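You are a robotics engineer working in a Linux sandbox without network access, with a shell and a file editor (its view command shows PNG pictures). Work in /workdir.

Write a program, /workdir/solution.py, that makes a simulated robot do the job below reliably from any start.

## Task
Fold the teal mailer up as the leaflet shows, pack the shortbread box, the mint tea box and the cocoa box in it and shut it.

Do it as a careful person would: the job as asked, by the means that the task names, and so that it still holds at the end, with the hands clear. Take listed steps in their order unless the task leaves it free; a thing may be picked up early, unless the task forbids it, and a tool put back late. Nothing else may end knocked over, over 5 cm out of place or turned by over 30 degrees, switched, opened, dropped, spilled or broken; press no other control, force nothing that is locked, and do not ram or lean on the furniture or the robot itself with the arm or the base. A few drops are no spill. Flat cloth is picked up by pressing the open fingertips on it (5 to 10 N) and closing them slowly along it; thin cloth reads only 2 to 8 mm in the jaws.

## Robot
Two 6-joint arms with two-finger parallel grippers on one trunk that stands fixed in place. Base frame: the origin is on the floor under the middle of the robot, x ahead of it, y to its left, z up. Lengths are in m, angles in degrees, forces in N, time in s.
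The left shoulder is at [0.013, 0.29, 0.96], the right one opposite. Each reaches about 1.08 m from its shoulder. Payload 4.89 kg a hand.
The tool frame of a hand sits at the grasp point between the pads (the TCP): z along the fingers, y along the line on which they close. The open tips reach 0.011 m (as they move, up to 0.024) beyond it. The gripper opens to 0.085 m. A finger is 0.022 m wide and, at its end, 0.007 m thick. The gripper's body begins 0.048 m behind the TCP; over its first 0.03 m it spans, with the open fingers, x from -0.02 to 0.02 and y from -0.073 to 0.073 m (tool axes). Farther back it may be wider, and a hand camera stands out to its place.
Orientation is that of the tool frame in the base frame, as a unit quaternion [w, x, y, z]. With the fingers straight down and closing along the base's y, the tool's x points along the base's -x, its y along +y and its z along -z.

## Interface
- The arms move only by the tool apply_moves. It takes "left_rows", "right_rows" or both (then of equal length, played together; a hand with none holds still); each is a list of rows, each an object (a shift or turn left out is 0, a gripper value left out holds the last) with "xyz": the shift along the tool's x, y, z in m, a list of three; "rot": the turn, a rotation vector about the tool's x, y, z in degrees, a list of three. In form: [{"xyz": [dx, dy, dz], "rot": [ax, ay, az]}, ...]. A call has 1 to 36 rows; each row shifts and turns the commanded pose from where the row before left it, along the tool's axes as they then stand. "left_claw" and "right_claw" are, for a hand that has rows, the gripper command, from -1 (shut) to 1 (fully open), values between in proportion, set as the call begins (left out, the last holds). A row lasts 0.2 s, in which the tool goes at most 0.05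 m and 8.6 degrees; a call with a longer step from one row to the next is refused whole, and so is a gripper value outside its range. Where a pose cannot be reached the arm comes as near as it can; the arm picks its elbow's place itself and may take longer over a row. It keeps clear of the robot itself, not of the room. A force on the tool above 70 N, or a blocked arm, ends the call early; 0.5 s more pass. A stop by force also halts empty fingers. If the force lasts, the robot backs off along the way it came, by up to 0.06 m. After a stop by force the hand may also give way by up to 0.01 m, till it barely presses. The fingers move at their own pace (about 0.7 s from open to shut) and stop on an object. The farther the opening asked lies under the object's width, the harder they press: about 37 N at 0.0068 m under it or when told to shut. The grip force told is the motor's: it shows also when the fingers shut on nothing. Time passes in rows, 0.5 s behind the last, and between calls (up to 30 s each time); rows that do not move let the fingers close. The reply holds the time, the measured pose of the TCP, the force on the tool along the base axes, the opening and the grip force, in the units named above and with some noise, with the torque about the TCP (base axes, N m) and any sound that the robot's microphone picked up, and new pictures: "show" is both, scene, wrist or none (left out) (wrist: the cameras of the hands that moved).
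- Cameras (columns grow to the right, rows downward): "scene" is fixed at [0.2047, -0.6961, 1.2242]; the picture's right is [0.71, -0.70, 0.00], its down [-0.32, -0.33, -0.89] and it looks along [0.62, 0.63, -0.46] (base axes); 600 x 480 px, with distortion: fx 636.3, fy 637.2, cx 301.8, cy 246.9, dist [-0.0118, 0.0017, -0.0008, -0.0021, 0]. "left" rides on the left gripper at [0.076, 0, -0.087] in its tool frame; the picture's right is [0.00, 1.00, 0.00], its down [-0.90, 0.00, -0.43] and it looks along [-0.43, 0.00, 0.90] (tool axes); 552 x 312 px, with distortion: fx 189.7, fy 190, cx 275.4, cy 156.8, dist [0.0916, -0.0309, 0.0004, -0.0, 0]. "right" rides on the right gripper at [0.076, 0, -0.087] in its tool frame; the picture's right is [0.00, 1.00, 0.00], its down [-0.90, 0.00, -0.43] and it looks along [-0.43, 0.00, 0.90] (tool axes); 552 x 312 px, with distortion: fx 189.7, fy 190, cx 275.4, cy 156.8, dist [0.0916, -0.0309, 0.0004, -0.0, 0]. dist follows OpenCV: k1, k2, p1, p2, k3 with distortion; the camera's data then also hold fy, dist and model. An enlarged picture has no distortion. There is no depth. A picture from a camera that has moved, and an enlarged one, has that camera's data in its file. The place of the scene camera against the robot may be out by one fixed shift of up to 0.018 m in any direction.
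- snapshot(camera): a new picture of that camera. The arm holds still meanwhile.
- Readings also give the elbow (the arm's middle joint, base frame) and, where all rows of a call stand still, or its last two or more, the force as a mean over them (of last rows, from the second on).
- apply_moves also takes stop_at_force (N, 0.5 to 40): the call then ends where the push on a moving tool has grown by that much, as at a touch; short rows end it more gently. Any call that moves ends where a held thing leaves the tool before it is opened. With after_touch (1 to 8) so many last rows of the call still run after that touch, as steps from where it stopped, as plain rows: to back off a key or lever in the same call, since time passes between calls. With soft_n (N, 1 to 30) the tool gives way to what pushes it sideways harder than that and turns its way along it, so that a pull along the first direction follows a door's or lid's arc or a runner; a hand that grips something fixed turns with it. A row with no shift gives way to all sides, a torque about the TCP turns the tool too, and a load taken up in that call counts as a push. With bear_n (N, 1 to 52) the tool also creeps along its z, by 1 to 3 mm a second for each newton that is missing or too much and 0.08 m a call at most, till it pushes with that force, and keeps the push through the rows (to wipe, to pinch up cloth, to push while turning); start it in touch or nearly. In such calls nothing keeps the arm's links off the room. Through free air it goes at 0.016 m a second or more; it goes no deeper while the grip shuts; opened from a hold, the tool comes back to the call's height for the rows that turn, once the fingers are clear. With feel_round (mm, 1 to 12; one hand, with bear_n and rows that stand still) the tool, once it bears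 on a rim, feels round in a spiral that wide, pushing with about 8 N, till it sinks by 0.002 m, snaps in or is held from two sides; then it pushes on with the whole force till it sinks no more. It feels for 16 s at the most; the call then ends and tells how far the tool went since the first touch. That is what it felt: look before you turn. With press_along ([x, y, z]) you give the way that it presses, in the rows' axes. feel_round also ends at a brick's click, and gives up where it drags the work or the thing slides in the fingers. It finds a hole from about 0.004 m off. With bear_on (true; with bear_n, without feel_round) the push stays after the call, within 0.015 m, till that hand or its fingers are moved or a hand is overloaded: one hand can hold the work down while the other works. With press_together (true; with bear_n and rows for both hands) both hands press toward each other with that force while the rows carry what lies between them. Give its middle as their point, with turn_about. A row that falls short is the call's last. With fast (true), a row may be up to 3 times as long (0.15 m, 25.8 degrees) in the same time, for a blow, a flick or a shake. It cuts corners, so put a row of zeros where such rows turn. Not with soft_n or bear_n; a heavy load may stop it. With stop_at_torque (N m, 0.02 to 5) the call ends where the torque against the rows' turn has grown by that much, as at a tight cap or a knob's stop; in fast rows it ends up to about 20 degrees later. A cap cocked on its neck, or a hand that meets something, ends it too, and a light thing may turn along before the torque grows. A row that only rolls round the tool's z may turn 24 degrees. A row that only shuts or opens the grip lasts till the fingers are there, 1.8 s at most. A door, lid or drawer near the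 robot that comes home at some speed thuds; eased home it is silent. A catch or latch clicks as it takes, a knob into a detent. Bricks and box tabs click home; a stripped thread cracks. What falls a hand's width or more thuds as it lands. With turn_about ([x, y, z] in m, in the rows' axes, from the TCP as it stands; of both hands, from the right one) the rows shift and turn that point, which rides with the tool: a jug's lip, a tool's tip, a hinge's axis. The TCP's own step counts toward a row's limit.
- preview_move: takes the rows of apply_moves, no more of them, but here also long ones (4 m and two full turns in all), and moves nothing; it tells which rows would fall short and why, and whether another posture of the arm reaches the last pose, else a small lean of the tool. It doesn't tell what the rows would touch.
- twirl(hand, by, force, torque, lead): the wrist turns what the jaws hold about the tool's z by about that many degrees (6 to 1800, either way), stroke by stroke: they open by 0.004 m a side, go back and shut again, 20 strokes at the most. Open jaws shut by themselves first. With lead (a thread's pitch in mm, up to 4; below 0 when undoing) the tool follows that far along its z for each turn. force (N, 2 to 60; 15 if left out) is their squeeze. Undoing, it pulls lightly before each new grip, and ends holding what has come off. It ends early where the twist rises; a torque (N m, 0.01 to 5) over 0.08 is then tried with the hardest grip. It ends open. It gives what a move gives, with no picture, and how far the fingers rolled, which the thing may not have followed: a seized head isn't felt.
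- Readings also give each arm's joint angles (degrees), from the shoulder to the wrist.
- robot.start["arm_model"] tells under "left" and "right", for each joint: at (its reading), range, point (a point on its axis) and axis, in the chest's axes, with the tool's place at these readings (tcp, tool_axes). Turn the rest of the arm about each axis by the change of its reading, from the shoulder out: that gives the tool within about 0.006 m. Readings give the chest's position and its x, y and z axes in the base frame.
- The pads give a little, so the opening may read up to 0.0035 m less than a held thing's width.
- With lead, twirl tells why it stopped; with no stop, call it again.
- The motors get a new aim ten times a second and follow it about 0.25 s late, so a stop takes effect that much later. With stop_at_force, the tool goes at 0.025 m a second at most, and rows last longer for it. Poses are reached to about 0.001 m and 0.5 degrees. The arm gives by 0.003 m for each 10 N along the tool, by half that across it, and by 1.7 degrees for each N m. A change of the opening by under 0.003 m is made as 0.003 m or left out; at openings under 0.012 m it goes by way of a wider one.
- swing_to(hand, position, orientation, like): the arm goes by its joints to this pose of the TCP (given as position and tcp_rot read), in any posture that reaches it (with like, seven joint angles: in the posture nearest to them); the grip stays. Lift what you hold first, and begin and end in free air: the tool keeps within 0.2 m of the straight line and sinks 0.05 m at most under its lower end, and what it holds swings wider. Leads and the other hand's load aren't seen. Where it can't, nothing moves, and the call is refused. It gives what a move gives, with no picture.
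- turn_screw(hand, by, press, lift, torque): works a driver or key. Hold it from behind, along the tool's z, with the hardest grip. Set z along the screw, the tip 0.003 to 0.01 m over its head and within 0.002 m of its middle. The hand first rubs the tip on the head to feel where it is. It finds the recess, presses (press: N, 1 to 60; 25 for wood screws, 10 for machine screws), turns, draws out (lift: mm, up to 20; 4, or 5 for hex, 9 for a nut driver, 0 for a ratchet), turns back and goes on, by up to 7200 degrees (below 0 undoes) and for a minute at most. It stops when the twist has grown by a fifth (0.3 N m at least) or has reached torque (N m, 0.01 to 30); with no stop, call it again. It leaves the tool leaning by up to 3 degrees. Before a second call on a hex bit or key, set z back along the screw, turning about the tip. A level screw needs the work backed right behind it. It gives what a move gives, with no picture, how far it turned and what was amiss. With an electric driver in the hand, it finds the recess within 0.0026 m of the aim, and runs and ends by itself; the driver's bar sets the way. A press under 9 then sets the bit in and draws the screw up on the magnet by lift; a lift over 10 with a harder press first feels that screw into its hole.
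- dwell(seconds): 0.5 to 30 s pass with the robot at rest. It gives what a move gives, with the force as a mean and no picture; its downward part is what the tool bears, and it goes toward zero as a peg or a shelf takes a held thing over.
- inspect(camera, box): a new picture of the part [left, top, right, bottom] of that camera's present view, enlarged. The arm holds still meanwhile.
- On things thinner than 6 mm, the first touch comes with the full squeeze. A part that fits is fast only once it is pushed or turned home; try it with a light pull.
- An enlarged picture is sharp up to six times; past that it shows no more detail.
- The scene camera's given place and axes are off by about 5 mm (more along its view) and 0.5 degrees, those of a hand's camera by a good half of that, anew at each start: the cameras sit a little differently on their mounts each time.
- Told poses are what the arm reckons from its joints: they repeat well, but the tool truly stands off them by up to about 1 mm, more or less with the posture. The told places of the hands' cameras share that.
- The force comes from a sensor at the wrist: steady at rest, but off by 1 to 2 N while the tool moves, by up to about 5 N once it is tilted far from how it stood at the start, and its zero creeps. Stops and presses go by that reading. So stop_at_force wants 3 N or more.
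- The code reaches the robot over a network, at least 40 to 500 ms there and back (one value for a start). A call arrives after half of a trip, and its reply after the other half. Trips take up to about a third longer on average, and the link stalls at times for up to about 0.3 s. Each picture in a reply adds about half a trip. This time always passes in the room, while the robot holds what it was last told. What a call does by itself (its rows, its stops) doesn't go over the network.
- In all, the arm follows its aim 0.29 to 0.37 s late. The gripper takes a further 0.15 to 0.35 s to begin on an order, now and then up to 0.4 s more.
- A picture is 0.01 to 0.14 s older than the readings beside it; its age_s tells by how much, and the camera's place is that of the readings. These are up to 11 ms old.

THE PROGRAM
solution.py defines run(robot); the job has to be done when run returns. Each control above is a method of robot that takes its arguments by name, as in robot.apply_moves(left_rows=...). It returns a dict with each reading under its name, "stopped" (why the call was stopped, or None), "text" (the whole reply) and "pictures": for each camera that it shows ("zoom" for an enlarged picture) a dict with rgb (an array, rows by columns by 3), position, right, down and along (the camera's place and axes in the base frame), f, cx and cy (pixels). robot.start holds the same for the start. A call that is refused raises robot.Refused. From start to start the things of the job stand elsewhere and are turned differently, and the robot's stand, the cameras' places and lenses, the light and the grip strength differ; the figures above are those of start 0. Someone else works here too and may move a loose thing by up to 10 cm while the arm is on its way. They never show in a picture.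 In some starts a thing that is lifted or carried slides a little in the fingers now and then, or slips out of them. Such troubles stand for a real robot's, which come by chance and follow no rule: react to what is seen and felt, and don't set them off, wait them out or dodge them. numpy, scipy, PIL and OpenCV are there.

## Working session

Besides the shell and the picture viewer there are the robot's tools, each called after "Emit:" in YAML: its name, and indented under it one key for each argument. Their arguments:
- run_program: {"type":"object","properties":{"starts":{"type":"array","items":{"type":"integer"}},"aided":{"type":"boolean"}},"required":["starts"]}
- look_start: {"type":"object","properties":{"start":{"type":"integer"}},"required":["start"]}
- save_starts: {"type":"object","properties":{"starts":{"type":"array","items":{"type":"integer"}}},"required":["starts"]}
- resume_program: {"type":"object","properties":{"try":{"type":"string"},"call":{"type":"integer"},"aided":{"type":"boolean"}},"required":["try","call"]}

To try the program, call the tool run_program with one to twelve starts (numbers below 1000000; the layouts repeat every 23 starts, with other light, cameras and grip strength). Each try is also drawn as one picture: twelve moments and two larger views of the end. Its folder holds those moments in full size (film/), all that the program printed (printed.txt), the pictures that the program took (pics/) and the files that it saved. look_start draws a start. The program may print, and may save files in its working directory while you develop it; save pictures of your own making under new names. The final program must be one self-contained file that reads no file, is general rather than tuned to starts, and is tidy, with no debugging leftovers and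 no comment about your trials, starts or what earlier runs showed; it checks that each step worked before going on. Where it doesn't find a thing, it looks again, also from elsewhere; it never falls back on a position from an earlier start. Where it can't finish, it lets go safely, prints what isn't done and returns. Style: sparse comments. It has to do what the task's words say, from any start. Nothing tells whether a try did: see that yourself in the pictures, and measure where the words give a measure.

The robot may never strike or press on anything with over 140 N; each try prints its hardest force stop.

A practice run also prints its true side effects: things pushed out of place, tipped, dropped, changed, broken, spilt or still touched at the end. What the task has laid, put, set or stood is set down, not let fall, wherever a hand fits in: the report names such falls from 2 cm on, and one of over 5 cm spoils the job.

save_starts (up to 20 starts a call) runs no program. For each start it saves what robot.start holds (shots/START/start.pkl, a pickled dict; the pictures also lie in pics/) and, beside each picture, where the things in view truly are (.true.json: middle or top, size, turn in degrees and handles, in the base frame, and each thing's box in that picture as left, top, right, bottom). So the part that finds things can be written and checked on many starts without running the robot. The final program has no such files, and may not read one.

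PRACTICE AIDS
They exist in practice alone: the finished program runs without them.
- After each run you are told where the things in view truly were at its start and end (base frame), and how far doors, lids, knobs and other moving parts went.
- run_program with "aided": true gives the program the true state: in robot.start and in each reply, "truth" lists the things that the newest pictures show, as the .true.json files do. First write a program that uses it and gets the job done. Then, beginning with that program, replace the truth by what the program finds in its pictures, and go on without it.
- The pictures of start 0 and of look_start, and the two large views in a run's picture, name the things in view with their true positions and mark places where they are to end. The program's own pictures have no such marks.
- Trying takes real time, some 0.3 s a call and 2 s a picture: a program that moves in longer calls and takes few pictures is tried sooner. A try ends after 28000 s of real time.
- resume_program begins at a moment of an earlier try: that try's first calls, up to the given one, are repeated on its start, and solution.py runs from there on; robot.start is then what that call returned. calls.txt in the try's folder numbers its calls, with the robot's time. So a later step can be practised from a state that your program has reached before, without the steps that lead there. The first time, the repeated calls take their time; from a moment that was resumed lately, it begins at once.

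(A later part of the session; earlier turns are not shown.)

Emit:
run_program:
  starts: [23,24,25,26,28,29,30,33,35,40]
  aided: true

```text
start 23: the program ran to its end; ended at 912 s after 357 calls; force stops 0; side effects: none; picture: runs/059_start23/film.png
truly, at the start (base frame, m): teal mailer middle [0.752, -0.072, 0.741], turned -58.0 degrees; shortbread box middle [0.738, -0.439, 0.755], turned -154.0 degrees; teal mailer inside top [0.755, -0.07, 0.743], turned -58.0 degrees; mint tea box middle [0.925, 0.242, 0.758], turned 56.0 degrees; cocoa box middle [0.814, -0.339, 0.757], turned -134.0 degrees; teal mailer left inner wall middle [0.652, 0.088, 0.741], turned to 0.0 degrees (shut 90.0, open 0.0); teal mailer left wall top middle [0.669, 0.06, 0.741], turned to 0.0 degrees (shut 90.0, open 0.0); teal mailer left front ear middle [0.616, -0.02, 0.741], turned to -0.0 degrees (shut 90.0, open 0.0); teal mailer left outer wall middle [0.686, 0.033, 0.741], turned to -0.0 degrees (shut 90.0, open 0.0); teal mailer left back ear middle [0.764, 0.073, 0.741], turned to 0.0 degrees (shut 90.0, open 0.0); teal mailer right front ear middle [0.739, -0.216, 0.741], turned to -0.0 degrees (shut 90.0, open 0.0); teal mailer front wall middle [0.677, -0.119, 0.741], turned to 0.0 degrees (shut 90.0, open 0.0); teal mailer left lid wing middle [0.846, 0.11, 0.741], turned to 0.0 degrees (shut 90.0, open 0.0); teal mailer back wall middle [0.827, -0.025, 0.741], turned to -0.0 degrees (shut 90.0, open 0.0); teal mailer right inner wall middle [0.851, -0.231, 0.741], turned to 0.0 degrees (shut 90.0, open 0.0); teal mailer right wall top middle [0.834, -0.204, 0.741], turned to 0.0 degrees (shut 90.0, open 0.0)
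truly, at the end (base frame, m): teal mailer middle [0.684, -0.039, 0.741], turned -88.0 degrees; teal mailer right wall top middle [0.687, -0.129, 0.8], turned to 94.3 degrees (shut 90.0, open 0.0); teal mailer left wall top middle [0.681, 0.051, 0.8], turned to 93.9 degrees (shut 90.0, open 0.0); teal mailer right outer wall middle [0.687, -0.132, 0.771], turned to 89.6 degrees (shut 90.0, open 0.0); teal mailer left outer wall middle [0.681, 0.055, 0.771], turned to 89.6 degrees (shut 90.0, open 0.0); teal mailer right lid wing middle [0.687, -0.119, 0.777], turned to 95.8 degrees (shut 90.0, open 0.0); teal mailer left inner wall middle [0.681, 0.048, 0.771], turned to 85.4 degrees (shut 90.0, open 0.0); teal mailer lid middle [0.685, -0.039, 0.799], turned to 90.2 degrees (shut 90.0, open 0.0); teal mailer tuck flap middle [0.628, -0.041, 0.772], turned to 89.4 degrees (shut 90.0, open 0.0); teal mailer front wall middle [0.625, -0.041, 0.771], turned to 89.2 degrees (shut 90.0, open 0.0); teal mailer back wall middle [0.743, -0.037, 0.771], turned to 91.2 degrees (shut 90.0, open 0.0)
truly, parts that move: teal mailer left inner wall turns from 90 (shut) to 0 (open) degrees: 0 at the start, 0 to 98.5 on the way, 85.4 at the end; teal mailer left wall top turns from 90 (shut) to 0 (open) degrees: 0 at the start, 0 to 112 on the way, 93.9 at the end; teal mailer left front ear turns from 90 (shut) to 0 (open) degrees: -0 at the start, -74.7 to 168.5 on the way, 89.5 at the end; teal mailer left outer wall turns from 90 (shut) to 0 (open) degrees: -0 at the start, -0.1 to 90.5 on the way, 89.6 at the end; teal mailer left back ear turns from 90 (shut) to 0 (open) degrees: 0 at the start, -69.6 to 165.6 on the way, 89.5 at the end; teal mailer right front ear turns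 from 90 (shut) to 0 (open) degrees: -0 at the start, -74 to 169.9 on the way, 89.5 at the end; teal mailer front wall turns from 90 (shut) to 0 (open) degrees: 0 at the start, -0.7 to 159.9 on the way, 89.2 at the end; teal mailer left lid wing turns from 90 (shut) to 0 (open) degrees: 0 at the start, 0 to 161.5 on the way, 95.2 at the end
The mailer is folded, packed and shut.

start 24: the program ran to its end; ended at 846 s after 388 calls; force stops 0; side effects: none; picture: runs/059_start24/film.png
truly, at the start (base frame, m): teal mailer middle [0.755, -0.148, 0.741], turned -29.0 degrees; shortbread box middle [0.874, -0.36, 0.755], turned 68.0 degrees; teal mailer inside top [0.757, -0.144, 0.743], turned -29.0 degrees; mint tea box middle [0.69, 0.201, 0.758], turned 140.0 degrees; cocoa box middle [1.007, -0.38, 0.757], turned 23.0 degrees; teal mailer left inner wall middle [0.592, -0.055, 0.741], turned to 0.0 degrees (shut 90.0, open 0.0); teal mailer left wall top middle [0.62, -0.071, 0.741], turned to 0.0 degrees (shut 90.0, open 0.0); teal mailer left back ear middle [0.697, -0.015, 0.741], turned to 0.0 degrees (shut 90.0, open 0.0); teal mailer left front ear middle [0.611, -0.167, 0.741], turned to -0.0 degrees (shut 90.0, open 0.0); teal mailer front wall middle [0.712, -0.224, 0.741], turned to 0.0 degrees (shut 90.0, open 0.0); teal mailer left lid wing middle [0.752, 0.057, 0.741], turned to 0.0 degrees (shut 90.0, open 0.0); teal mailer left outer wall middle [0.648, -0.087, 0.741], turned to -0.0 degrees (shut 90.0, open 0.0); teal mailer right front ear middle [0.814, -0.281, 0.741], turned to -0.0 degrees (shut 90.0, open 0.0); teal mailer back wall middle [0.799, -0.07, 0.741], turned to -0.0 degrees (shut 90.0, open 0.0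); teal mailer lid middle [0.842, 0.005, 0.741], turned to -0.0 degrees (shut 90.0, open 0.0); teal mailer tuck flap middle [0.883, 0.078, 0.741], turned to -0.0 degrees (shut 90.0, open 0.0)
truly, at the end (base frame, m): teal mailer middle [0.685, -0.039, 0.741], turned -89.0 degrees; teal mailer right wall top middle [0.686, -0.13, 0.8], turned to 93.7 degrees (shut 90.0, open 0.0); teal mailer left wall top middle [0.684, 0.051, 0.8], turned to 93.9 degrees (shut 90.0, open 0.0); teal mailer right outer wall middle [0.686, -0.133, 0.771], turned to 89.6 degrees (shut 90.0, open 0.0); teal mailer left outer wall middle [0.684, 0.054, 0.771], turned to 89.6 degrees (shut 90.0, open 0.0); teal mailer right lid wing middle [0.686, -0.12, 0.777], turned to 94.9 degrees (shut 90.0, open 0.0); teal mailer right inner wall middle [0.686, -0.126, 0.771], turned to 86.3 degrees (shut 90.0, open 0.0); teal mailer left inner wall middle [0.684, 0.047, 0.771], turned to 85.8 degrees (shut 90.0, open 0.0); teal mailer lid middle [0.685, -0.039, 0.799], turned to 90.5 degrees (shut 90.0, open 0.0); teal mailer front wall middle [0.626, -0.04, 0.771], turned to 89.2 degrees (shut 90.0, open 0.0); teal mailer tuck flap middle [0.629, -0.04, 0.771], turned to 89.1 degrees (shut 90.0, open 0.0)
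truly, parts that move: teal mailer left inner wall turns from 90 (shut) to 0 (open) degrees: 0 at the start, 0 to 108.9 on the way, 85.8 at the end; teal mailer left wall top turns from 90 (shut) to 0 (open) degrees: 0 at the start, 0 to 114.1 on the way, 93.9 at the end; teal mailer left back ear turns from 90 (shut) to 0 (open) degrees: 0 at the start, -70 to 164.4 on the way, 89.5 at the end; teal mailer left front ear turns from 90 (shut) to 0 (open) degrees: -0 at the start, -74.1 to 171 on the way, 89.5 at the end; teal mailer front wall turns from 90 (shut) to 0 (open) degrees: 0 at the start, -1 to 159.8 on the way, 89.2 at the end; teal mailer left lid wing turns from 90 (shut) to 0 (open) degrees: 0 at the start, 0 to 161.7 on the way, 95 at the end; teal mailer left outer wall turns from 90 (shut) to 0 (open) degrees: -0 at the start, -0 to 90.5 on the way, 89.6 at the end; teal mailer right front ear turns from 90 (shut) to 0 (open) degrees: -0 at the start, -72.9 to 170.5 on the way, 89.5 at the end
The mailer is folded, packed and shut.

start 25: the program ran to its end; ended at 884 s after 358 calls; force stops 0; side effects: none; picture: runs/059_start25/film.png
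truly, at the start (base frame, m): teal mailer middle [0.763, -0.119, 0.741], turned -63.0 degrees; shortbread box middle [0.813, -0.49, 0.755], turned -58.0 degrees; teal mailer inside top [0.766, -0.117, 0.743], turned -63.0 degrees; mint tea box middle [0.931, 0.173, 0.758], turned 128.0 degrees; cocoa box middle [0.816, -0.381, 0.757], turned 5.0 degrees; teal mailer right front ear middle [0.739, -0.262, 0.741], turned to -0.0 degrees (shut 90.0, open 0.0); teal mailer left inner wall middle [0.676, 0.048, 0.741], turned to 0.0 degrees (shut 90.0, open 0.0); teal mailer left wall top middle [0.691, 0.02, 0.741], turned to 0.0 degrees (shut 90.0, open 0.0); teal mailer left front ear middle [0.632, -0.056, 0.741], turned to -0.0 degrees (shut 90.0, open 0.0); teal mailer left outer wall middle [0.706, -0.01, 0.741], turned to -0.0 degrees (shut 90.0, open 0.0); teal mailer front wall middle [0.684, -0.159, 0.741], turned to 0.0 degrees (shut 90.0, open 0.0); teal mailer right inner wall middle [0.849, -0.286, 0.741], turned to 0.0 degrees (shut 90.0, open 0.0); teal mailer right wall top middle [0.835, -0.257, 0.741], turned to 0.0 degrees (shut 90.0, open 0.0); teal mailer right outer wall middle [0.819, -0.228, 0.741], turned to -0.0 degrees (shut 90.0, open 0.0); teal mailer left back ear middle [0.787, 0.024, 0.741], turned to 0.0 degrees (shut 90.0, open 0.0)
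truly, at the end (base frame, m): teal mailer middle [0.686, -0.042, 0.741], turned -89.0 degrees; teal mailer right wall top middle [0.688, -0.132, 0.8], turned to 93.7 degrees (shut 90.0, open 0.0); teal mailer left wall top middle [0.684, 0.048, 0.8], turned to 93.7 degrees (shut 90.0, open 0.0); teal mailer right outer wall middle [0.688, -0.136, 0.771], turned to 89.6 degrees (shut 90.0, open 0.0); teal mailer left outer wall middle [0.684, 0.051, 0.771], turned to 89.6 degrees (shut 90.0, open 0.0); teal mailer right lid wing middle [0.688, -0.122, 0.778], turned to 94.7 degrees (shut 90.0, open 0.0); teal mailer left inner wall middle [0.684, 0.045, 0.771], turned to 86.0 degrees (shut 90.0, open 0.0); teal mailer lid middle [0.687, -0.042, 0.799], turned to 90.0 degrees (shut 90.0, open 0.0); teal mailer tuck flap middle [0.63, -0.043, 0.772], turned to 89.6 degrees (shut 90.0, open 0.0); teal mailer front wall middle [0.627, -0.043, 0.771], turned to 89.3 degrees (shut 90.0, open 0.0)
truly, parts that move: teal mailer right front ear turns from 90 (shut) to 0 (open) degrees: -0 at the start, -73.3 to 170.1 on the way, 89.5 at the end; teal mailer left inner wall turns from 90 (shut) to 0 (open) degrees: 0 at the start, 0 to 109.1 on the way, 86 at the end; teal mailer left wall top turns from 90 (shut) to 0 (open) degrees: 0 at the start, 0 to 114.8 on the way, 93.7 at the end; teal mailer left front ear turns from 90 (shut) to 0 (open) degrees: -0 at the start, -75 to 170 on the way, 89.5 at the end; teal mailer left outer wall turns from 90 (shut) to 0 (open) degrees: -0 at the start, -0 to 90.5 on the way, 89.6 at the end; teal mailer front wall turns from 90 (shut) to 0 (open) degrees: 0 at the start, -0.7 to 160 on the way, 89.3 at the end; teal mailer right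 inner wall turns from 90 (shut) to 0 (open) degrees: 0 at the start, 0 to 108.2 on the way, 86.2 at the end; teal mailer right wall top turns from 90 (shut) to 0 (open) degrees: 0 at the start, 0 to 113.7 on the way, 93.7 at the end
The mailer is folded, packed and shut.

start 26: the program ran to its end; ended at 850 s after 368 calls; force stops 0; side effects: none; picture: runs/059_start26/film.png
truly, at the start (base frame, m): teal mailer middle [0.763, -0.088, 0.741], turned -95.0 degrees; shortbread box middle [0.899, -0.443, 0.755], turned -106.0 degrees; teal mailer inside top [0.767, -0.088, 0.743], turned -95.0 degrees; mint tea box middle [0.939, 0.235, 0.758], turned 176.0 degrees; cocoa box middle [1.045, -0.369, 0.757], turned 88.0 degrees; teal mailer right front ear middle [0.667, -0.196, 0.741], turned to -0.0 degrees (shut 90.0, open 0.0); teal mailer right inner wall middle [0.748, -0.275, 0.741], turned to 0.0 degrees (shut 90.0, open 0.0); teal mailer right wall top middle [0.75, -0.243, 0.741], turned to 0.0 degrees (shut 90.0, open 0.0); teal mailer right outer wall middle [0.753, -0.21, 0.741], turned to -0.0 degrees (shut 90.0, open 0.0); teal mailer front wall middle [0.675, -0.08, 0.741], turned to 0.0 degrees (shut 90.0, open 0.0); teal mailer left front ear middle [0.686, 0.035, 0.741], turned to -0.0 degrees (shut 90.0, open 0.0); teal mailer right back ear middle [0.841, -0.21, 0.741], turned to 0.0 degrees (shut 90.0, open 0.0); teal mailer left inner wall middle [0.779, 0.1, 0.741], turned to 0.0 degrees (shut 90.0, open 0.0); teal mailer left wall top middle [0.776, 0.068, 0.741], turned to 0.0 degrees (shut 90.0, open 0.0); teal mailer left outer wall middle [0.773, 0.035, 0.741], turned to -0.0 degrees (shut 90.0, open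 0.0)
truly, at the end (base frame, m): teal mailer middle [0.739, -0.038, 0.741], turned -90.0 degrees; teal mailer left wall top middle [0.739, 0.052, 0.8], turned to 94.3 degrees (shut 90.0, open 0.0); teal mailer right wall top middle [0.74, -0.128, 0.8], turned to 93.9 degrees (shut 90.0, open 0.0); teal mailer left outer wall middle [0.739, 0.056, 0.771], turned to 89.6 degrees (shut 90.0, open 0.0); teal mailer right outer wall middle [0.74, -0.131, 0.771], turned to 89.6 degrees (shut 90.0, open 0.0); teal mailer left inner wall middle [0.739, 0.049, 0.771], turned to 85.6 degrees (shut 90.0, open 0.0); teal mailer right lid wing middle [0.739, -0.118, 0.777], turned to 96.2 degrees (shut 90.0, open 0.0); teal mailer right inner wall middle [0.74, -0.124, 0.771], turned to 85.4 degrees (shut 90.0, open 0.0); teal mailer lid middle [0.74, -0.038, 0.799], turned to 90.3 degrees (shut 90.0, open 0.0); teal mailer tuck flap middle [0.683, -0.038, 0.771], turned to 89.3 degrees (shut 90.0, open 0.0); teal mailer front wall middle [0.68, -0.038, 0.771], turned to 89.2 degrees (shut 90.0, open 0.0); teal mailer back wall middle [0.798, -0.038, 0.771], turned to 91.2 degrees (shut 90.0, open 0.0)
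truly, parts that move: teal mailer right front ear turns from 90 (shut) to 0 (open) degrees: -0 at the start, -71.9 to 170 on the way, 89.5 at the end; teal mailer right inner wall turns from 90 (shut) to 0 (open) degrees: 0 at the start, 0 to 100.4 on the way, 85.4 at the end; teal mailer right wall top turns from 90 (shut) to 0 (open) degrees: 0 at the start, 0 to 112.4 on the way, 93.9 at the end; teal mailer right outer wall turns from 90 (shut) to 0 (open) degrees: -0 at the start, -0 to 90.4 on the way, 89.6 at the end; teal mailer front wall turns from 90 (shut) to 0 (open) degrees: 0 at the start, -0.9 to 159.1 on the way, 89.2 at the end; teal mailer left front ear turns from 90 (shut) to 0 (open) degrees: -0 at the start, -71.9 to 169.1 on the way, 89.5 at the end; teal mailer right back ear turns from 90 (shut) to 0 (open) degrees: 0 at the start, -65.8 to 163.8 on the way, 89.5 at the end; teal mailer left inner wall turns from 90 (shut) to 0 (open) degrees: 0 at the start, 0 to 108.5 on the way, 85.6 at the end
The mailer is folded, packed and shut.

start 28: the program ran to its end; ended at 858 s after 387 calls; force stops 0; side effects: none; picture: runs/059_start28/film.png
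truly, at the start (base frame, m): teal mailer middle [0.777, -0.161, 0.741], turned -2.0 degrees; shortbread box middle [0.935, -0.372, 0.755], turned -171.0 degrees; teal mailer inside top [0.777, -0.157, 0.743], turned -2.0 degrees; mint tea box middle [0.88, 0.201, 0.758], turned 144.0 degrees; cocoa box middle [0.797, -0.382, 0.757], turned -167.0 degrees; teal mailer left lid wing middle [0.679, 0.018, 0.741], turned to 0.0 degrees (shut 90.0, open 0.0); teal mailer tuck flap middle [0.785, 0.097, 0.741], turned to -0.0 degrees (shut 90.0, open 0.0); teal mailer lid middle [0.783, 0.014, 0.741], turned to -0.0 degrees (shut 90.0, open 0.0); teal mailer left front ear middle [0.658, -0.245, 0.741], turned to -0.0 degrees (shut 90.0, open 0.0); teal mailer left back ear middle [0.664, -0.071, 0.741], turned to 0.0 degrees (shut 90.0, open 0.0); teal mailer back wall middle [0.78, -0.073, 0.741], turned to -0.0 degrees (shut 90.0, open 0.0); teal mailer front wall middle [0.774, -0.25, 0.741], turned to 0.0 degrees (shut 90.0, open 0.0); teal mailer right lid wing middle [0.886, 0.012, 0.741], turned to 0.0 degrees (shut 90.0, open 0.0); teal mailer left wall top middle [0.621, -0.157, 0.741], turned to -0.0 degrees (shut 90.0, open 0.0); teal mailer left inner wall middle [0.589, -0.156, 0.741], turned to -0.0 degrees (shut 90.0, open 0.0); teal mailer left outer wall middle [0.654, -0.158, 0.741], turned to -0.0 degrees (shut 90.0, open 0.0)
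truly, at the end (base frame, m): teal mailer middle [0.688, -0.041, 0.741], turned -89.0 degrees; teal mailer right wall top middle [0.689, -0.131, 0.8], turned to 93.5 degrees (shut 90.0, open 0.0); teal mailer left wall top middle [0.687, 0.049, 0.8], turned to 93.8 degrees (shut 90.0, open 0.0); teal mailer right outer wall middle [0.689, -0.134, 0.771], turned to 89.6 degrees (shut 90.0, open 0.0); teal mailer left outer wall middle [0.687, 0.053, 0.771], turned to 89.6 degrees (shut 90.0, open 0.0); teal mailer right lid wing middle [0.689, -0.121, 0.777], turned to 95.0 degrees (shut 90.0, open 0.0); teal mailer right inner wall middle [0.689, -0.127, 0.771], turned to 86.2 degrees (shut 90.0, open 0.0); teal mailer left inner wall middle [0.687, 0.046, 0.771], turned to 85.5 degrees (shut 90.0, open 0.0); teal mailer lid middle [0.688, -0.041, 0.799], turned to 90.5 degrees (shut 90.0, open 0.0); teal mailer front wall middle [0.629, -0.042, 0.771], turned to 89.2 degrees (shut 90.0, open 0.0); teal mailer tuck flap middle [0.632, -0.042, 0.771], turned to 89.1 degrees (shut 90.0, open 0.0); teal mailer back wall middle [0.747, -0.04, 0.771], turned to 91.2 degrees (shut 90.0, open 0.0)
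truly, parts that move: teal mailer left lid wing turns from 90 (shut) to 0 (open) degrees: 0 at the start, 0 to 164.5 on the way, 96.4 at the end; teal mailer tuck flap turns from 90 (shut) to 0 (open) degrees: -0 at the start, -1.4 to 112.8 on the way, 89.1 at the end; teal mailer lid turns from 90 (shut) to 0 (open) degrees: -0 at the start, -37.2 to 90.5 on the way, 90.5 at the end; teal mailer left front ear turns from 90 (shut) to 0 (open) degrees: -0 at the start, -75 to 167.6 on the way, 89.5 at the end; teal mailer left back ear turns from 90 (shut) to 0 (open) degrees: 0 at the start, -69.6 to 165.5 on the way, 89.5 at the end; teal mailer back wall turns from 90 (shut) to 0 (open) degrees: -0 at the start, -0.5 to 158.4 on the way, 91.2 at the end; teal mailer front wall turns from 90 (shut) to 0 (open) degrees: 0 at the start, -0.8 to 160 on the way, 89.2 at the end; teal mailer right lid wing turns from 90 (shut) to 0 (open) degrees: 0 at the start, 0 to 161.5 on the way, 95 at the end
The mailer is folded, packed and shut.

start 29: the program ran to its end; ended at 894 s after 377 calls; force stops 0; side effects: none; picture: runs/059_start29/film.png
truly, at the start (base frame, m): teal mailer middle [0.728, -0.144, 0.741], turned -71.0 degrees; shortbread box middle [0.92, -0.363, 0.755], turned 163.0 degrees; teal mailer inside top [0.732, -0.142, 0.743], turned -71.0 degrees; mint tea box middle [0.911, 0.203, 0.758], turned -107.0 degrees; cocoa box middle [0.754, -0.406, 0.757], turned -32.0 degrees; teal mailer left inner wall middle [0.666, 0.034, 0.741], turned to 0.0 degrees (shut 90.0, open 0.0); teal mailer left wall top middle [0.677, 0.004, 0.741], turned to 0.0 degrees (shut 90.0, open 0.0); teal mailer left outer wall middle [0.688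, -0.027, 0.741], turned to -0.0 degrees (shut 90.0, open 0.0); teal mailer left back ear middle [0.772, -0.005, 0.741], turned to 0.0 degrees (shut 90.0, open 0.0); teal mailer left front ear middle [0.608, -0.063, 0.741], turned to -0.0 degrees (shut 90.0, open 0.0); teal mailer right front ear middle [0.684, -0.282, 0.741], turned to -0.0 degrees (shut 90.0, open 0.0); teal mailer left lid wing middle [0.861, 0.012, 0.741], turned to 0.0 degrees (shut 90.0, open 0.0); teal mailer right inner wall middle [0.79, -0.321, 0.741], turned to 0.0 degrees (shut 90.0, open 0.0); teal mailer right wall top middle [0.779, -0.291, 0.741], turned to 0.0 degrees (shut 90.0, open 0.0); teal mailer front wall middle [0.645, -0.173, 0.741], turned to 0.0 degrees (shut 90.0, open 0.0); teal mailer right outer wall middle [0.768, -0.26, 0.741], turned to -0.0 degrees (shut 90.0, open 0.0)
truly, at the end (base frame, m): teal mailer middle [0.686, -0.044, 0.741], turned -90.0 degrees; teal mailer left wall top middle [0.686, 0.046, 0.8], turned to 93.8 degrees (shut 90.0, open 0.0); teal mailer right wall top middle [0.686, -0.134, 0.8], turned to 93.8 degrees (shut 90.0, open 0.0); teal mailer left outer wall middle [0.686, 0.05, 0.771], turned to 89.5 degrees (shut 90.0, open 0.0); teal mailer right outer wall middle [0.686, -0.138, 0.771], turned to 89.6 degrees (shut 90.0, open 0.0); teal mailer right lid wing middle [0.685, -0.124, 0.778], turned to 95.4 degrees (shut 90.0, open 0.0); teal mailer left inner wall middle [0.686, 0.042, 0.771], turned to 85.5 degrees (shut 90.0, open 0.0); teal mailer lid middle [0.686, -0.044, 0.799], turned to 90.1 degrees (shut 90.0, open 0.0); teal mailer tuck flap middle [0.629, -0.044, 0.772], turned to 89.5 degrees (shut 90.0, open 0.0); teal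 mailer front wall middle [0.626, -0.044, 0.771], turned to 89.3 degrees (shut 90.0, open 0.0); teal mailer back wall middle [0.744, -0.044, 0.771], turned to 91.1 degrees (shut 90.0, open 0.0)
truly, parts that move: teal mailer left inner wall turns from 90 (shut) to 0 (open) degrees: 0 at the start, 0 to 98.5 on the way, 85.5 at the end; teal mailer left wall top turns from 90 (shut) to 0 (open) degrees: 0 at the start, 0 to 111.8 on the way, 93.8 at the end; teal mailer left outer wall turns from 90 (shut) to 0 (open) degrees: -0 at the start, -0.1 to 90.5 on the way, 89.5 at the end; teal mailer left back ear turns from 90 (shut) to 0 (open) degrees: 0 at the start, -67.7 to 166.2 on the way, 89.5 at the end; teal mailer left front ear turns from 90 (shut) to 0 (open) degrees: -0 at the start, -73.5 to 166.8 on the way, 89.5 at the end; teal mailer right front ear turns from 90 (shut) to 0 (open) degrees: -0 at the start, -73 to 168.8 on the way, 89.5 at the end; teal mailer left lid wing turns from 90 (shut) to 0 (open) degrees: 0 at the start, 0 to 161.8 on the way, 95.4 at the end; teal mailer right inner wall turns from 90 (shut) to 0 (open) degrees: 0 at the start, 0 to 109.4 on the way, 86.2 at the end
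The mailer is folded, packed and shut.

start 30: the program ran to its end; ended at 917 s after 370 calls; force stops 0; side effects: none; picture: runs/059_start30/film.png
truly, at the start (base frame, m): teal mailer middle [0.7, -0.032, 0.741], turned -81.0 degrees; shortbread box middle [0.877, -0.239, 0.755], turned 35.0 degrees; teal mailer inside top [0.704, -0.031, 0.743], turned -81.0 degrees; mint tea box middle [0.773, 0.308, 0.758], turned 13.0 degrees; cocoa box middle [0.953, -0.346, 0.757], turned -113.0 degrees; teal mailer right inner wall middle [0.728, -0.218, 0.741], turned to 0.0 degrees (shut 90.0, open 0.0); teal mailer right wall top middle [0.723, -0.186, 0.741], turned to 0.0 degrees (shut 90.0, open 0.0); teal mailer right front ear middle [0.631, -0.16, 0.741], turned to -0.0 degrees (shut 90.0, open 0.0); teal mailer right outer wall middle [0.718, -0.153, 0.741], turned to -0.0 degrees (shut 90.0, open 0.0); teal mailer left front ear middle [0.596, 0.07, 0.741], turned to -0.0 degrees (shut 90.0, open 0.0); teal mailer left inner wall middle [0.672, 0.154, 0.741], turned to 0.0 degrees (shut 90.0, open 0.0); teal mailer left wall top middle [0.677, 0.122, 0.741], turned to 0.0 degrees (shut 90.0, open 0.0); teal mailer left outer wall middle [0.681, 0.09, 0.741], turned to -0.0 degrees (shut 90.0, open 0.0); teal mailer right back ear middle [0.803, -0.133, 0.741], turned to 0.0 degrees (shut 90.0, open 0.0); teal mailer front wall middle [0.613, -0.045, 0.741], turned to 0.0 degrees (shut 90.0, open 0.0); teal mailer left back ear middle [0.769, 0.096, 0.741], turned to 0.0 degrees (shut 90.0, open 0.0)
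truly, at the end (base frame, m): teal mailer middle [0.689, -0.043, 0.741], turned -90.0 degrees; teal mailer right wall top middle [0.69, -0.133, 0.8], turned to 94.2 degrees (shut 90.0, open 0.0); teal mailer left wall top middle [0.689, 0.048, 0.8], turned to 94.7 degrees (shut 90.0, open 0.0); teal mailer right outer wall middle [0.69, -0.136, 0.771], turned to 89.6 degrees (shut 90.0, open 0.0); teal mailer left outer wall middle [0.689, 0.051, 0.771], turned to 89.6 degrees (shut 90.0, open 0.0); teal mailer right lid wing middle [0.689, -0.123, 0.778], turned to 94.6 degrees (shut 90.0, open 0.0); teal mailer left inner wall middle [0.689, 0.044, 0.771], turned to 84.6 degrees (shut 90.0, open 0.0); teal mailer lid middle [0.69, -0.043, 0.799], turned to 90.0 degrees (shut 90.0, open 0.0); teal mailer tuck flap middle [0.633, -0.043, 0.772], turned to 89.6 degrees (shut 90.0, open 0.0); teal mailer front wall middle [0.63, -0.043, 0.771], turned to 89.2 degrees (shut 90.0, open 0.0); teal mailer back wall middle [0.748, -0.042, 0.771], turned to 91.2 degrees (shut 90.0, open 0.0)
truly, parts that move: teal mailer right inner wall turns from 90 (shut) to 0 (open) degrees: 0 at the start, 0 to 98.6 on the way, 85.1 at the end; teal mailer right wall top turns from 90 (shut) to 0 (open) degrees: 0 at the start, 0 to 115.1 on the way, 94.2 at the end; teal mailer right front ear turns from 90 (shut) to 0 (open) degrees: -0 at the start, -73.3 to 168.7 on the way, 89.5 at the end; teal mailer right outer wall turns from 90 (shut) to 0 (open) degrees: -0 at the start, -0.1 to 90.5 on the way, 89.6 at the end; teal mailer left front ear turns from 90 (shut) to 0 (open) degrees: -0 at the start, -74.5 to 169.3 on the way, 89.5 at the end; teal mailer left inner wall turns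 from 90 (shut) to 0 (open) degrees: 0 at the start, 0 to 98.7 on the way, 84.6 at the end; teal mailer left wall top turns from 90 (shut) to 0 (open) degrees: 0 at the start, 0 to 115.2 on the way, 94.7 at the end; teal mailer left outer wall turns from 90 (shut) to 0 (open) degrees: -0 at the start, -0 to 90.6 on the way, 89.6 at the end
The mailer is folded, packed and shut.

start 33: the program ran to its end; ended at 1083 s after 425 calls; force stops 0; side effects: post tea was dropped, not set down; mint tea box was let fall 5 cm into its place; picture: runs/059_start33/film.png
truly, at the start (base frame, m): teal mailer middle [0.749, -0.035, 0.741], turned -104.0 degrees; shortbread box middle [0.964, -0.442, 0.755], turned -15.0 degrees; teal mailer inside top [0.753, -0.036, 0.743], turned -104.0 degrees; mint tea box middle [0.855, 0.222, 0.758], turned 72.0 degrees; cocoa box middle [0.815, -0.327, 0.757], turned 82.0 degrees; teal mailer left front ear middle [0.693, 0.099, 0.741], turned to -0.0 degrees (shut 90.0, open 0.0); teal mailer front wall middle [0.663, -0.013, 0.741], turned to 0.0 degrees (shut 90.0, open 0.0); teal mailer left wall top middle [0.787, 0.117, 0.741], turned to 0.0 degrees (shut 90.0, open 0.0); teal mailer left inner wall middle [0.795, 0.148, 0.741], turned to 0.0 degrees (shut 90.0, open 0.0); teal mailer left outer wall middle [0.779, 0.085, 0.741], turned to -0.0 degrees (shut 90.0, open 0.0)
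truly, at the end (base frame, m): teal mailer middle [0.693, -0.039, 0.741], turned -90.0 degrees; teal mailer right wall top middle [0.692, -0.13, 0.8], turned to 94.6 degrees (shut 90.0, open 0.0); teal mailer left wall top middle [0.693, 0.051, 0.8], turned to 93.7 degrees (shut 90.0, open 0.0); teal mailer right outer wall middle [0.692, -0.133, 0.771], turned to 89.6 degrees (shut 90.0, open 0.0); teal mailer left outer wall middle [0.693, 0.054, 0.771], turned to 89.6 degrees (shut 90.0, open 0.0); teal mailer right lid wing middle [0.692, -0.12, 0.778], turned to 95.0 degrees (shut 90.0, open 0.0); teal mailer left inner wall middle [0.693, 0.047, 0.771], turned to 86.1 degrees (shut 90.0, open 0.0); teal mailer lid middle [0.693, -0.039, 0.799], turned to 90.2 degrees (shut 90.0, open 0.0); teal mailer tuck flap middle [0.636, -0.039, 0.772], turned to 89.4 degrees (shut 90.0, open 0.0); teal mailer front wall middle [0.633, -0.039, 0.771], turned to 89.3 degrees (shut 90.0, open 0.0); teal mailer back wall middle [0.751, -0.04, 0.771], turned to 91.0 degrees (shut 90.0, open 0.0)
truly, parts that move: teal mailer left front ear turns from 90 (shut) to 0 (open) degrees: -0 at the start, -75.1 to 168.3 on the way, 89.5 at the end; teal mailer front wall turns from 90 (shut) to 0 (open) degrees: 0 at the start, -0.9 to 160 on the way, 89.3 at the end; teal mailer left wall top turns from 90 (shut) to 0 (open) degrees: 0 at the start, 0 to 116.3 on the way, 93.7 at the end; teal mailer left inner wall turns from 90 (shut) to 0 (open) degrees: 0 at the start, 0 to 109.1 on the way, 86.1 at the end; teal mailer left outer wall turns from 90 (shut) to 0 (open) degrees: -0 at the start, -0 to 90.6 on the way, 89.6 at the end; teal mailer right inner wall turns from 90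 (shut) to 0 (open) degrees: 0 at the start, 0 to 107.4 on the way, 85.4 at the end; teal mailer right wall top turns from 90 (shut) to 0 (open) degrees: 0 at the start, 0 to 115.7 on the way, 94.6 at the end; teal mailer right front ear turns from 90 (shut) to 0 (open) degrees: -0 at the start, -73.3 to 168.6 on the way, 89.5 at the end
The mailer is folded, packed and shut.

start 35: the program ran to its end; ended at 841 s after 370 calls; force stops 0; side effects: none; picture: runs/059_start35/film.png
truly, at the start (base frame, m): teal mailer middle [0.75, -0.165, 0.741], turned -2.0 degrees; shortbread box middle [0.824, -0.378, 0.755], turned -123.0 degrees; teal mailer inside top [0.75, -0.161, 0.743], turned -2.0 degrees; mint tea box middle [0.946, 0.099, 0.758], turned 71.0 degrees; cocoa box middle [1.006, -0.364, 0.757], turned -66.0 degrees; teal mailer left lid wing middle [0.653, 0.015, 0.741], turned to 0.0 degrees (shut 90.0, open 0.0); teal mailer tuck flap middle [0.76, 0.093, 0.741], turned to -0.0 degrees (shut 90.0, open 0.0); teal mailer lid middle [0.757, 0.01, 0.741], turned to -0.0 degrees (shut 90.0, open 0.0); teal mailer left back ear middle [0.637, -0.073, 0.741], turned to 0.0 degrees (shut 90.0, open 0.0); teal mailer back wall middle [0.753, -0.077, 0.741], turned to -0.0 degrees (shut 90.0, open 0.0); teal mailer left outer wall middle [0.627, -0.16, 0.741], turned to -0.0 degrees (shut 90.0, open 0.0); teal mailer right lid wing middle [0.861, 0.007, 0.741], turned to 0.0 degrees (shut 90.0, open 0.0); teal mailer left wall top middle [0.594, -0.159, 0.741], turned to -0.0 degrees (shut 90.0, open 0.0); teal mailer left inner wall middle [0.562, -0.158, 0.741], turned to -0.0 degrees (shut 90.0, open 0.0); teal mailer left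 front ear middle [0.63, -0.248, 0.741], turned to -0.0 degrees (shut 90.0, open 0.0); teal mailer right back ear middle [0.869, -0.083, 0.741], turned to 0.0 degrees (shut 90.0, open 0.0)
truly, at the end (base frame, m): teal mailer middle [0.69, -0.036, 0.741], turned -91.0 degrees; teal mailer right wall top middle [0.689, -0.126, 0.8], turned to 93.0 degrees (shut 90.0, open 0.0); teal mailer left wall top middle [0.691, 0.054, 0.8], turned to 93.7 degrees (shut 90.0, open 0.0); teal mailer right outer wall middle [0.689, -0.129, 0.771], turned to 89.5 degrees (shut 90.0, open 0.0); teal mailer left outer wall middle [0.692, 0.058, 0.771], turned to 89.6 degrees (shut 90.0, open 0.0); teal mailer right inner wall middle [0.689, -0.122, 0.771], turned to 86.3 degrees (shut 90.0, open 0.0); teal mailer right lid wing middle [0.689, -0.116, 0.777], turned to 95.9 degrees (shut 90.0, open 0.0); teal mailer left inner wall middle [0.691, 0.051, 0.771], turned to 86.1 degrees (shut 90.0, open 0.0); teal mailer lid middle [0.691, -0.036, 0.798], turned to 91.0 degrees (shut 90.0, open 0.0); teal mailer front wall middle [0.631, -0.035, 0.771], turned to 89.2 degrees (shut 90.0, open 0.0); teal mailer tuck flap middle [0.634, -0.035, 0.77], turned to 88.6 degrees (shut 90.0, open 0.0)
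truly, parts that move: teal mailer left lid wing turns from 90 (shut) to 0 (open) degrees: 0 at the start, 0 to 162.1 on the way, 95.4 at the end; teal mailer tuck flap turns from 90 (shut) to 0 (open) degrees: -0 at the start, -1.3 to 112 on the way, 88.6 at the end; teal mailer lid turns from 90 (shut) to 0 (open) degrees: -0 at the start, -36.3 to 91 on the way, 91 at the end; teal mailer left back ear turns from 90 (shut) to 0 (open) degrees: 0 at the start, -63.5 to 166.2 on the way, 89.5 at the end; teal mailer back wall turns from 90 (shut) to 0 (open) degrees: -0 at the start, -0.6 to 156.6 on the way, 91.2 at the end; teal mailer left outer wall turns from 90 (shut) to 0 (open) degrees: -0 at the start, -0 to 90.5 on the way, 89.6 at the end; teal mailer right lid wing turns from 90 (shut) to 0 (open) degrees: 0 at the start, 0 to 163.4 on the way, 95.9 at the end; teal mailer left wall top turns from 90 (shut) to 0 (open) degrees: -0 at the start, -0 to 115.7 on the way, 93.7 at the end
The mailer is folded, packed and shut.

start 40: the program ran to its end; ended at 1090 s after 394 calls; force stops 0; side effects: none; picture: runs/059_start40/film.png
truly, at the start (base frame, m): teal mailer middle [0.8, -0.004, 0.741], turned 146.0 degrees; shortbread box middle [0.927, -0.259, 0.755], turned 99.0 degrees; teal mailer inside top [0.798, -0.008, 0.743], turned 146.0 degrees; mint tea box middle [0.896, 0.199, 0.758], turned 1.0 degrees; cocoa box middle [0.798, -0.326, 0.757], turned -37.0 degrees; teal mailer tuck flap middle [0.657, -0.22, 0.741], turned to -0.0 degrees (shut 90.0, open 0.0); teal mailer lid middle [0.703, -0.15, 0.741], turned to -0.0 degrees (shut 90.0, open 0.0); teal mailer right lid wing middle [0.616, -0.094, 0.741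], turned to 0.0 degrees (shut 90.0, open 0.0); teal mailer right inner wall middle [0.643, 0.1, 0.741], turned to 0.0 degrees (shut 90.0, open 0.0); teal mailer right wall top middle [0.67, 0.082, 0.741], turned to 0.0 degrees (shut 90.0, open 0.0); teal mailer left lid wing middle [0.789, -0.209, 0.741], turned to 0.0 degrees (shut 90.0, open 0.0); teal mailer right outer wall middle [0.697, 0.064, 0.741], turned to -0.0 degrees (shut 90.0, open 0.0); teal mailer right front ear middle [0.751, 0.133, 0.741], turned to -0.0 degrees (shut 90.0, open 0.0); teal mailer back wall middle [0.751, -0.078, 0.741], turned to -0.0 degrees (shut 90.0, open 0.0); teal mailer right back ear middle [0.655, -0.013, 0.741], turned to 0.0 degrees (shut 90.0, open 0.0); teal mailer left back ear middle [0.848, -0.141, 0.741], turned to 0.0 degrees (shut 90.0, open 0.0)
truly, at the end (base frame, m): teal mailer middle [0.68, -0.041, 0.741], turned -88.0 degrees; teal mailer left wall top middle [0.677, 0.049, 0.8], turned to 92.9 degrees (shut 90.0, open 0.0); teal mailer right wall top middle [0.682, -0.131, 0.8], turned to 94.6 degrees (shut 90.0, open 0.0); teal mailer left outer wall middle [0.677, 0.052, 0.771], turned to 89.5 degrees (shut 90.0, open 0.0); teal mailer right outer wall middle [0.682, -0.135, 0.771], turned to 89.6 degrees (shut 90.0, open 0.0); teal mailer left inner wall middle [0.677, 0.045, 0.771], turned to 86.4 degrees (shut 90.0, open 0.0); teal mailer right inner wall middle [0.682, -0.128, 0.771], turned to 85.3 degrees (shut 90.0, open 0.0); teal mailer right lid wing middle [0.681, -0.121, 0.777], turned to 95.4 degrees (shut 90.0, open 0.0); teal mailer lid middle [0.68, -0.041, 0.799], turned to 90.6 degrees (shut 90.0, open 0.0); teal mailer front wall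 middle [0.62, -0.043, 0.771], turned to 89.2 degrees (shut 90.0, open 0.0); teal mailer tuck flap middle [0.623, -0.043, 0.771], turned to 89.0 degrees (shut 90.0, open 0.0); teal mailer back wall middle [0.738, -0.04, 0.771], turned to 91.2 degrees (shut 90.0, open 0.0)
truly, parts that move: teal mailer tuck flap turns from 90 (shut) to 0 (open) degrees: -0 at the start, -0.9 to 109.5 on the way, 89 at the end; teal mailer lid turns from 90 (shut) to 0 (open) degrees: -0 at the start, -33.2 to 90.6 on the way, 90.6 at the end; teal mailer right lid wing turns from 90 (shut) to 0 (open) degrees: 0 at the start, 0 to 161.4 on the way, 95.4 at the end; teal mailer right inner wall turns from 90 (shut) to 0 (open) degrees: 0 at the start, 0 to 107.8 on the way, 85.3 at the end; teal mailer right wall top turns from 90 (shut) to 0 (open) degrees: 0 at the start, 0 to 115.7 on the way, 94.6 at the end; teal mailer left lid wing turns from 90 (shut) to 0 (open) degrees: 0 at the start, 0 to 161.2 on the way, 95.2 at the end; teal mailer right outer wall turns from 90 (shut) to 0 (open) degrees: -0 at the start, -0.4 to 90.5 on the way, 89.6 at the end; teal mailer right front ear turns from 90 (shut) to 0 (open) degrees: -0 at the start, -72.8 to 171.2 on the way, 89.5 at the end
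The mailer is folded, packed and shut.
```

```bash
cd /workdir; for d in runs/059_*; do echo "== $d"; grep -E 'PROBLEM|MISSED|blocked|slip|pressed|held thing' $(find $d -name log.txt) | cut -c1-260; done
```

```text
== runs/059_start23
 698.5 slip        [0.0, 0.0, 0.0] 0.96
 752.2 slip        [0.0, 0.0, 0.0] 0.96
 821.8 slip        [0.0, 0.0, 0.0] 0.95
 890.6 . pressed     L [-0.  1. -1.] 20 R [1. 0. 2.] 0
 895.5 . pressed     L [-0.  1. -1.] 20 R [0. 0. 2.] 0
== runs/059_start24
 671.1 slip        [0.0, 0.0, 0.0] 0.95
 716.7 slip        [0.0, 0.0, 0.0] 0.96
 764.6 slip        [0.5, 0.0, -0.5] 0.91
 827.4 . pressed     L [ 0. -0.  0.] 20 R [-0. -0.  1.] 0
 832.0 . pressed     L [0. 0. 0.] 20 R [-0. -0.  1.] 0
== runs/059_start25
 693.5 slip        [0.0, 0.0, 0.0] 0.95
 743.8 slip        [0.0, 0.0, 0.0] 0.96
 797.9 slip        [0.0, 0.0, 0.0] 0.91
 864.5 . pressed     L [ 0.  1. -0.] 20 R [0. 1. 2.] 0
 869.2 . pressed     L [0. 1. 0.] 20 R [0. 0. 2.] 0
== runs/059_start26
 649.3 slip        [0.0, 0.0, 0.0] 0.95
 697.7 slip        [0.0, 0.0, 0.0] 0.97
 748.1 slip        [0.0, 0.0, 0.0] 0.94
 782.0 PROBLEM     the right hand cannot reach [751. -54. 936.]
 832.1 . pressed     L [-1. -0.  1.] 19 R [-0.  0.  1.] 0
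 836.7 . pressed     L [-1. -0.  1.] 19 R [-0. -0.  1.] 0
== runs/059_start28
 682.4 slip        [0.0, 0.0, 0.0] 0.97
 729.5 slip        [0.0, 0.0, 0.0] 0.96
 779.5 slip        [0.5, 0.0, 4.0] 0.93
 839.8 . pressed     L [-0. -0. -0.] 20 R [-0. -0.  2.] 0
 844.4 . pressed     L [0. 0. 0.] 20 R [-0. -0.  1.] 0
== runs/059_start29
 706.6 slip        [0.0, 0.0, 0.0] 0.98
 757.3 slip        [0.0, 0.0, 0.0] 0.96
 807.5 slip        [0.0, 0.0, 0.0] 0.96
 874.3 . pressed     L [ 1. -1.  0.] 20 R [0. 1. 2.] 0
 878.9 . pressed     L [ 1. -0.  0.] 20 R [0. 1. 1.] 0
== runs/059_start30
 720.3 slip        [0.0, 0.0, 0.0] 0.96
 775.6 slip        [0.0, 0.0, 0.0] 0.97
 827.9 slip        [0.0, 0.0, 0.0] 0.94
 896.3 . pressed     L [-0.  0. -0.] 20 R [ 0. -0.  2.] 0
 901.0 . pressed     L [-1.  0.  0.] 20 R [ 0. -0.  1.] 0
== runs/059_start33
 742.3 slip        [0.0, 0.0, 0.0] 0.97
 797.5 carried     42.4 0.1 [-0.4, 1.4, -0.8] stopped in row 26 (left hand): the held thing left the tool; the commanded pose is now the measured one
 934.0 slip        [0.0, 0.0, 0.0] 0.98
 989.9 slip        [0.0, 0.0, 0.0] 0.95
1060.5 . pressed     L [-1. -0. -1.] 20 R [ 0. -0.  1.] 0
1065.4 . pressed     L [-1. -1. -1.] 20 R [ 0. -0.  1.] 0
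== runs/059_start35
 665.5 slip        [0.0, 0.0, 0.0] 0.95
 712.2 slip        [0.0, 0.0, 0.0] 0.96
 760.9 slip        [0.0, 0.0, 0.0] 0.94
 822.3 . pressed     L [ 1.  1. -0.] 20 R [-0.  1.  2.] 0
 826.9 . pressed     L [1. 1. 0.] 20 R [-0.  1.  1.] 0
== runs/059_start40
 875.0 slip        [0.0, 0.0, 0.0] 0.97
 933.9 slip        [0.0, 0.0, 0.0] 0.97
 992.3 slip        [0.0, 0.0, 0.0] 0.96
1066.3 . pressed     L [-0.  0.  0.] 20 R [1. 2. 2.] 0
1071.3 . pressed     L [-0.  0.  0.] 20 R [1. 2. 2.] 0
```

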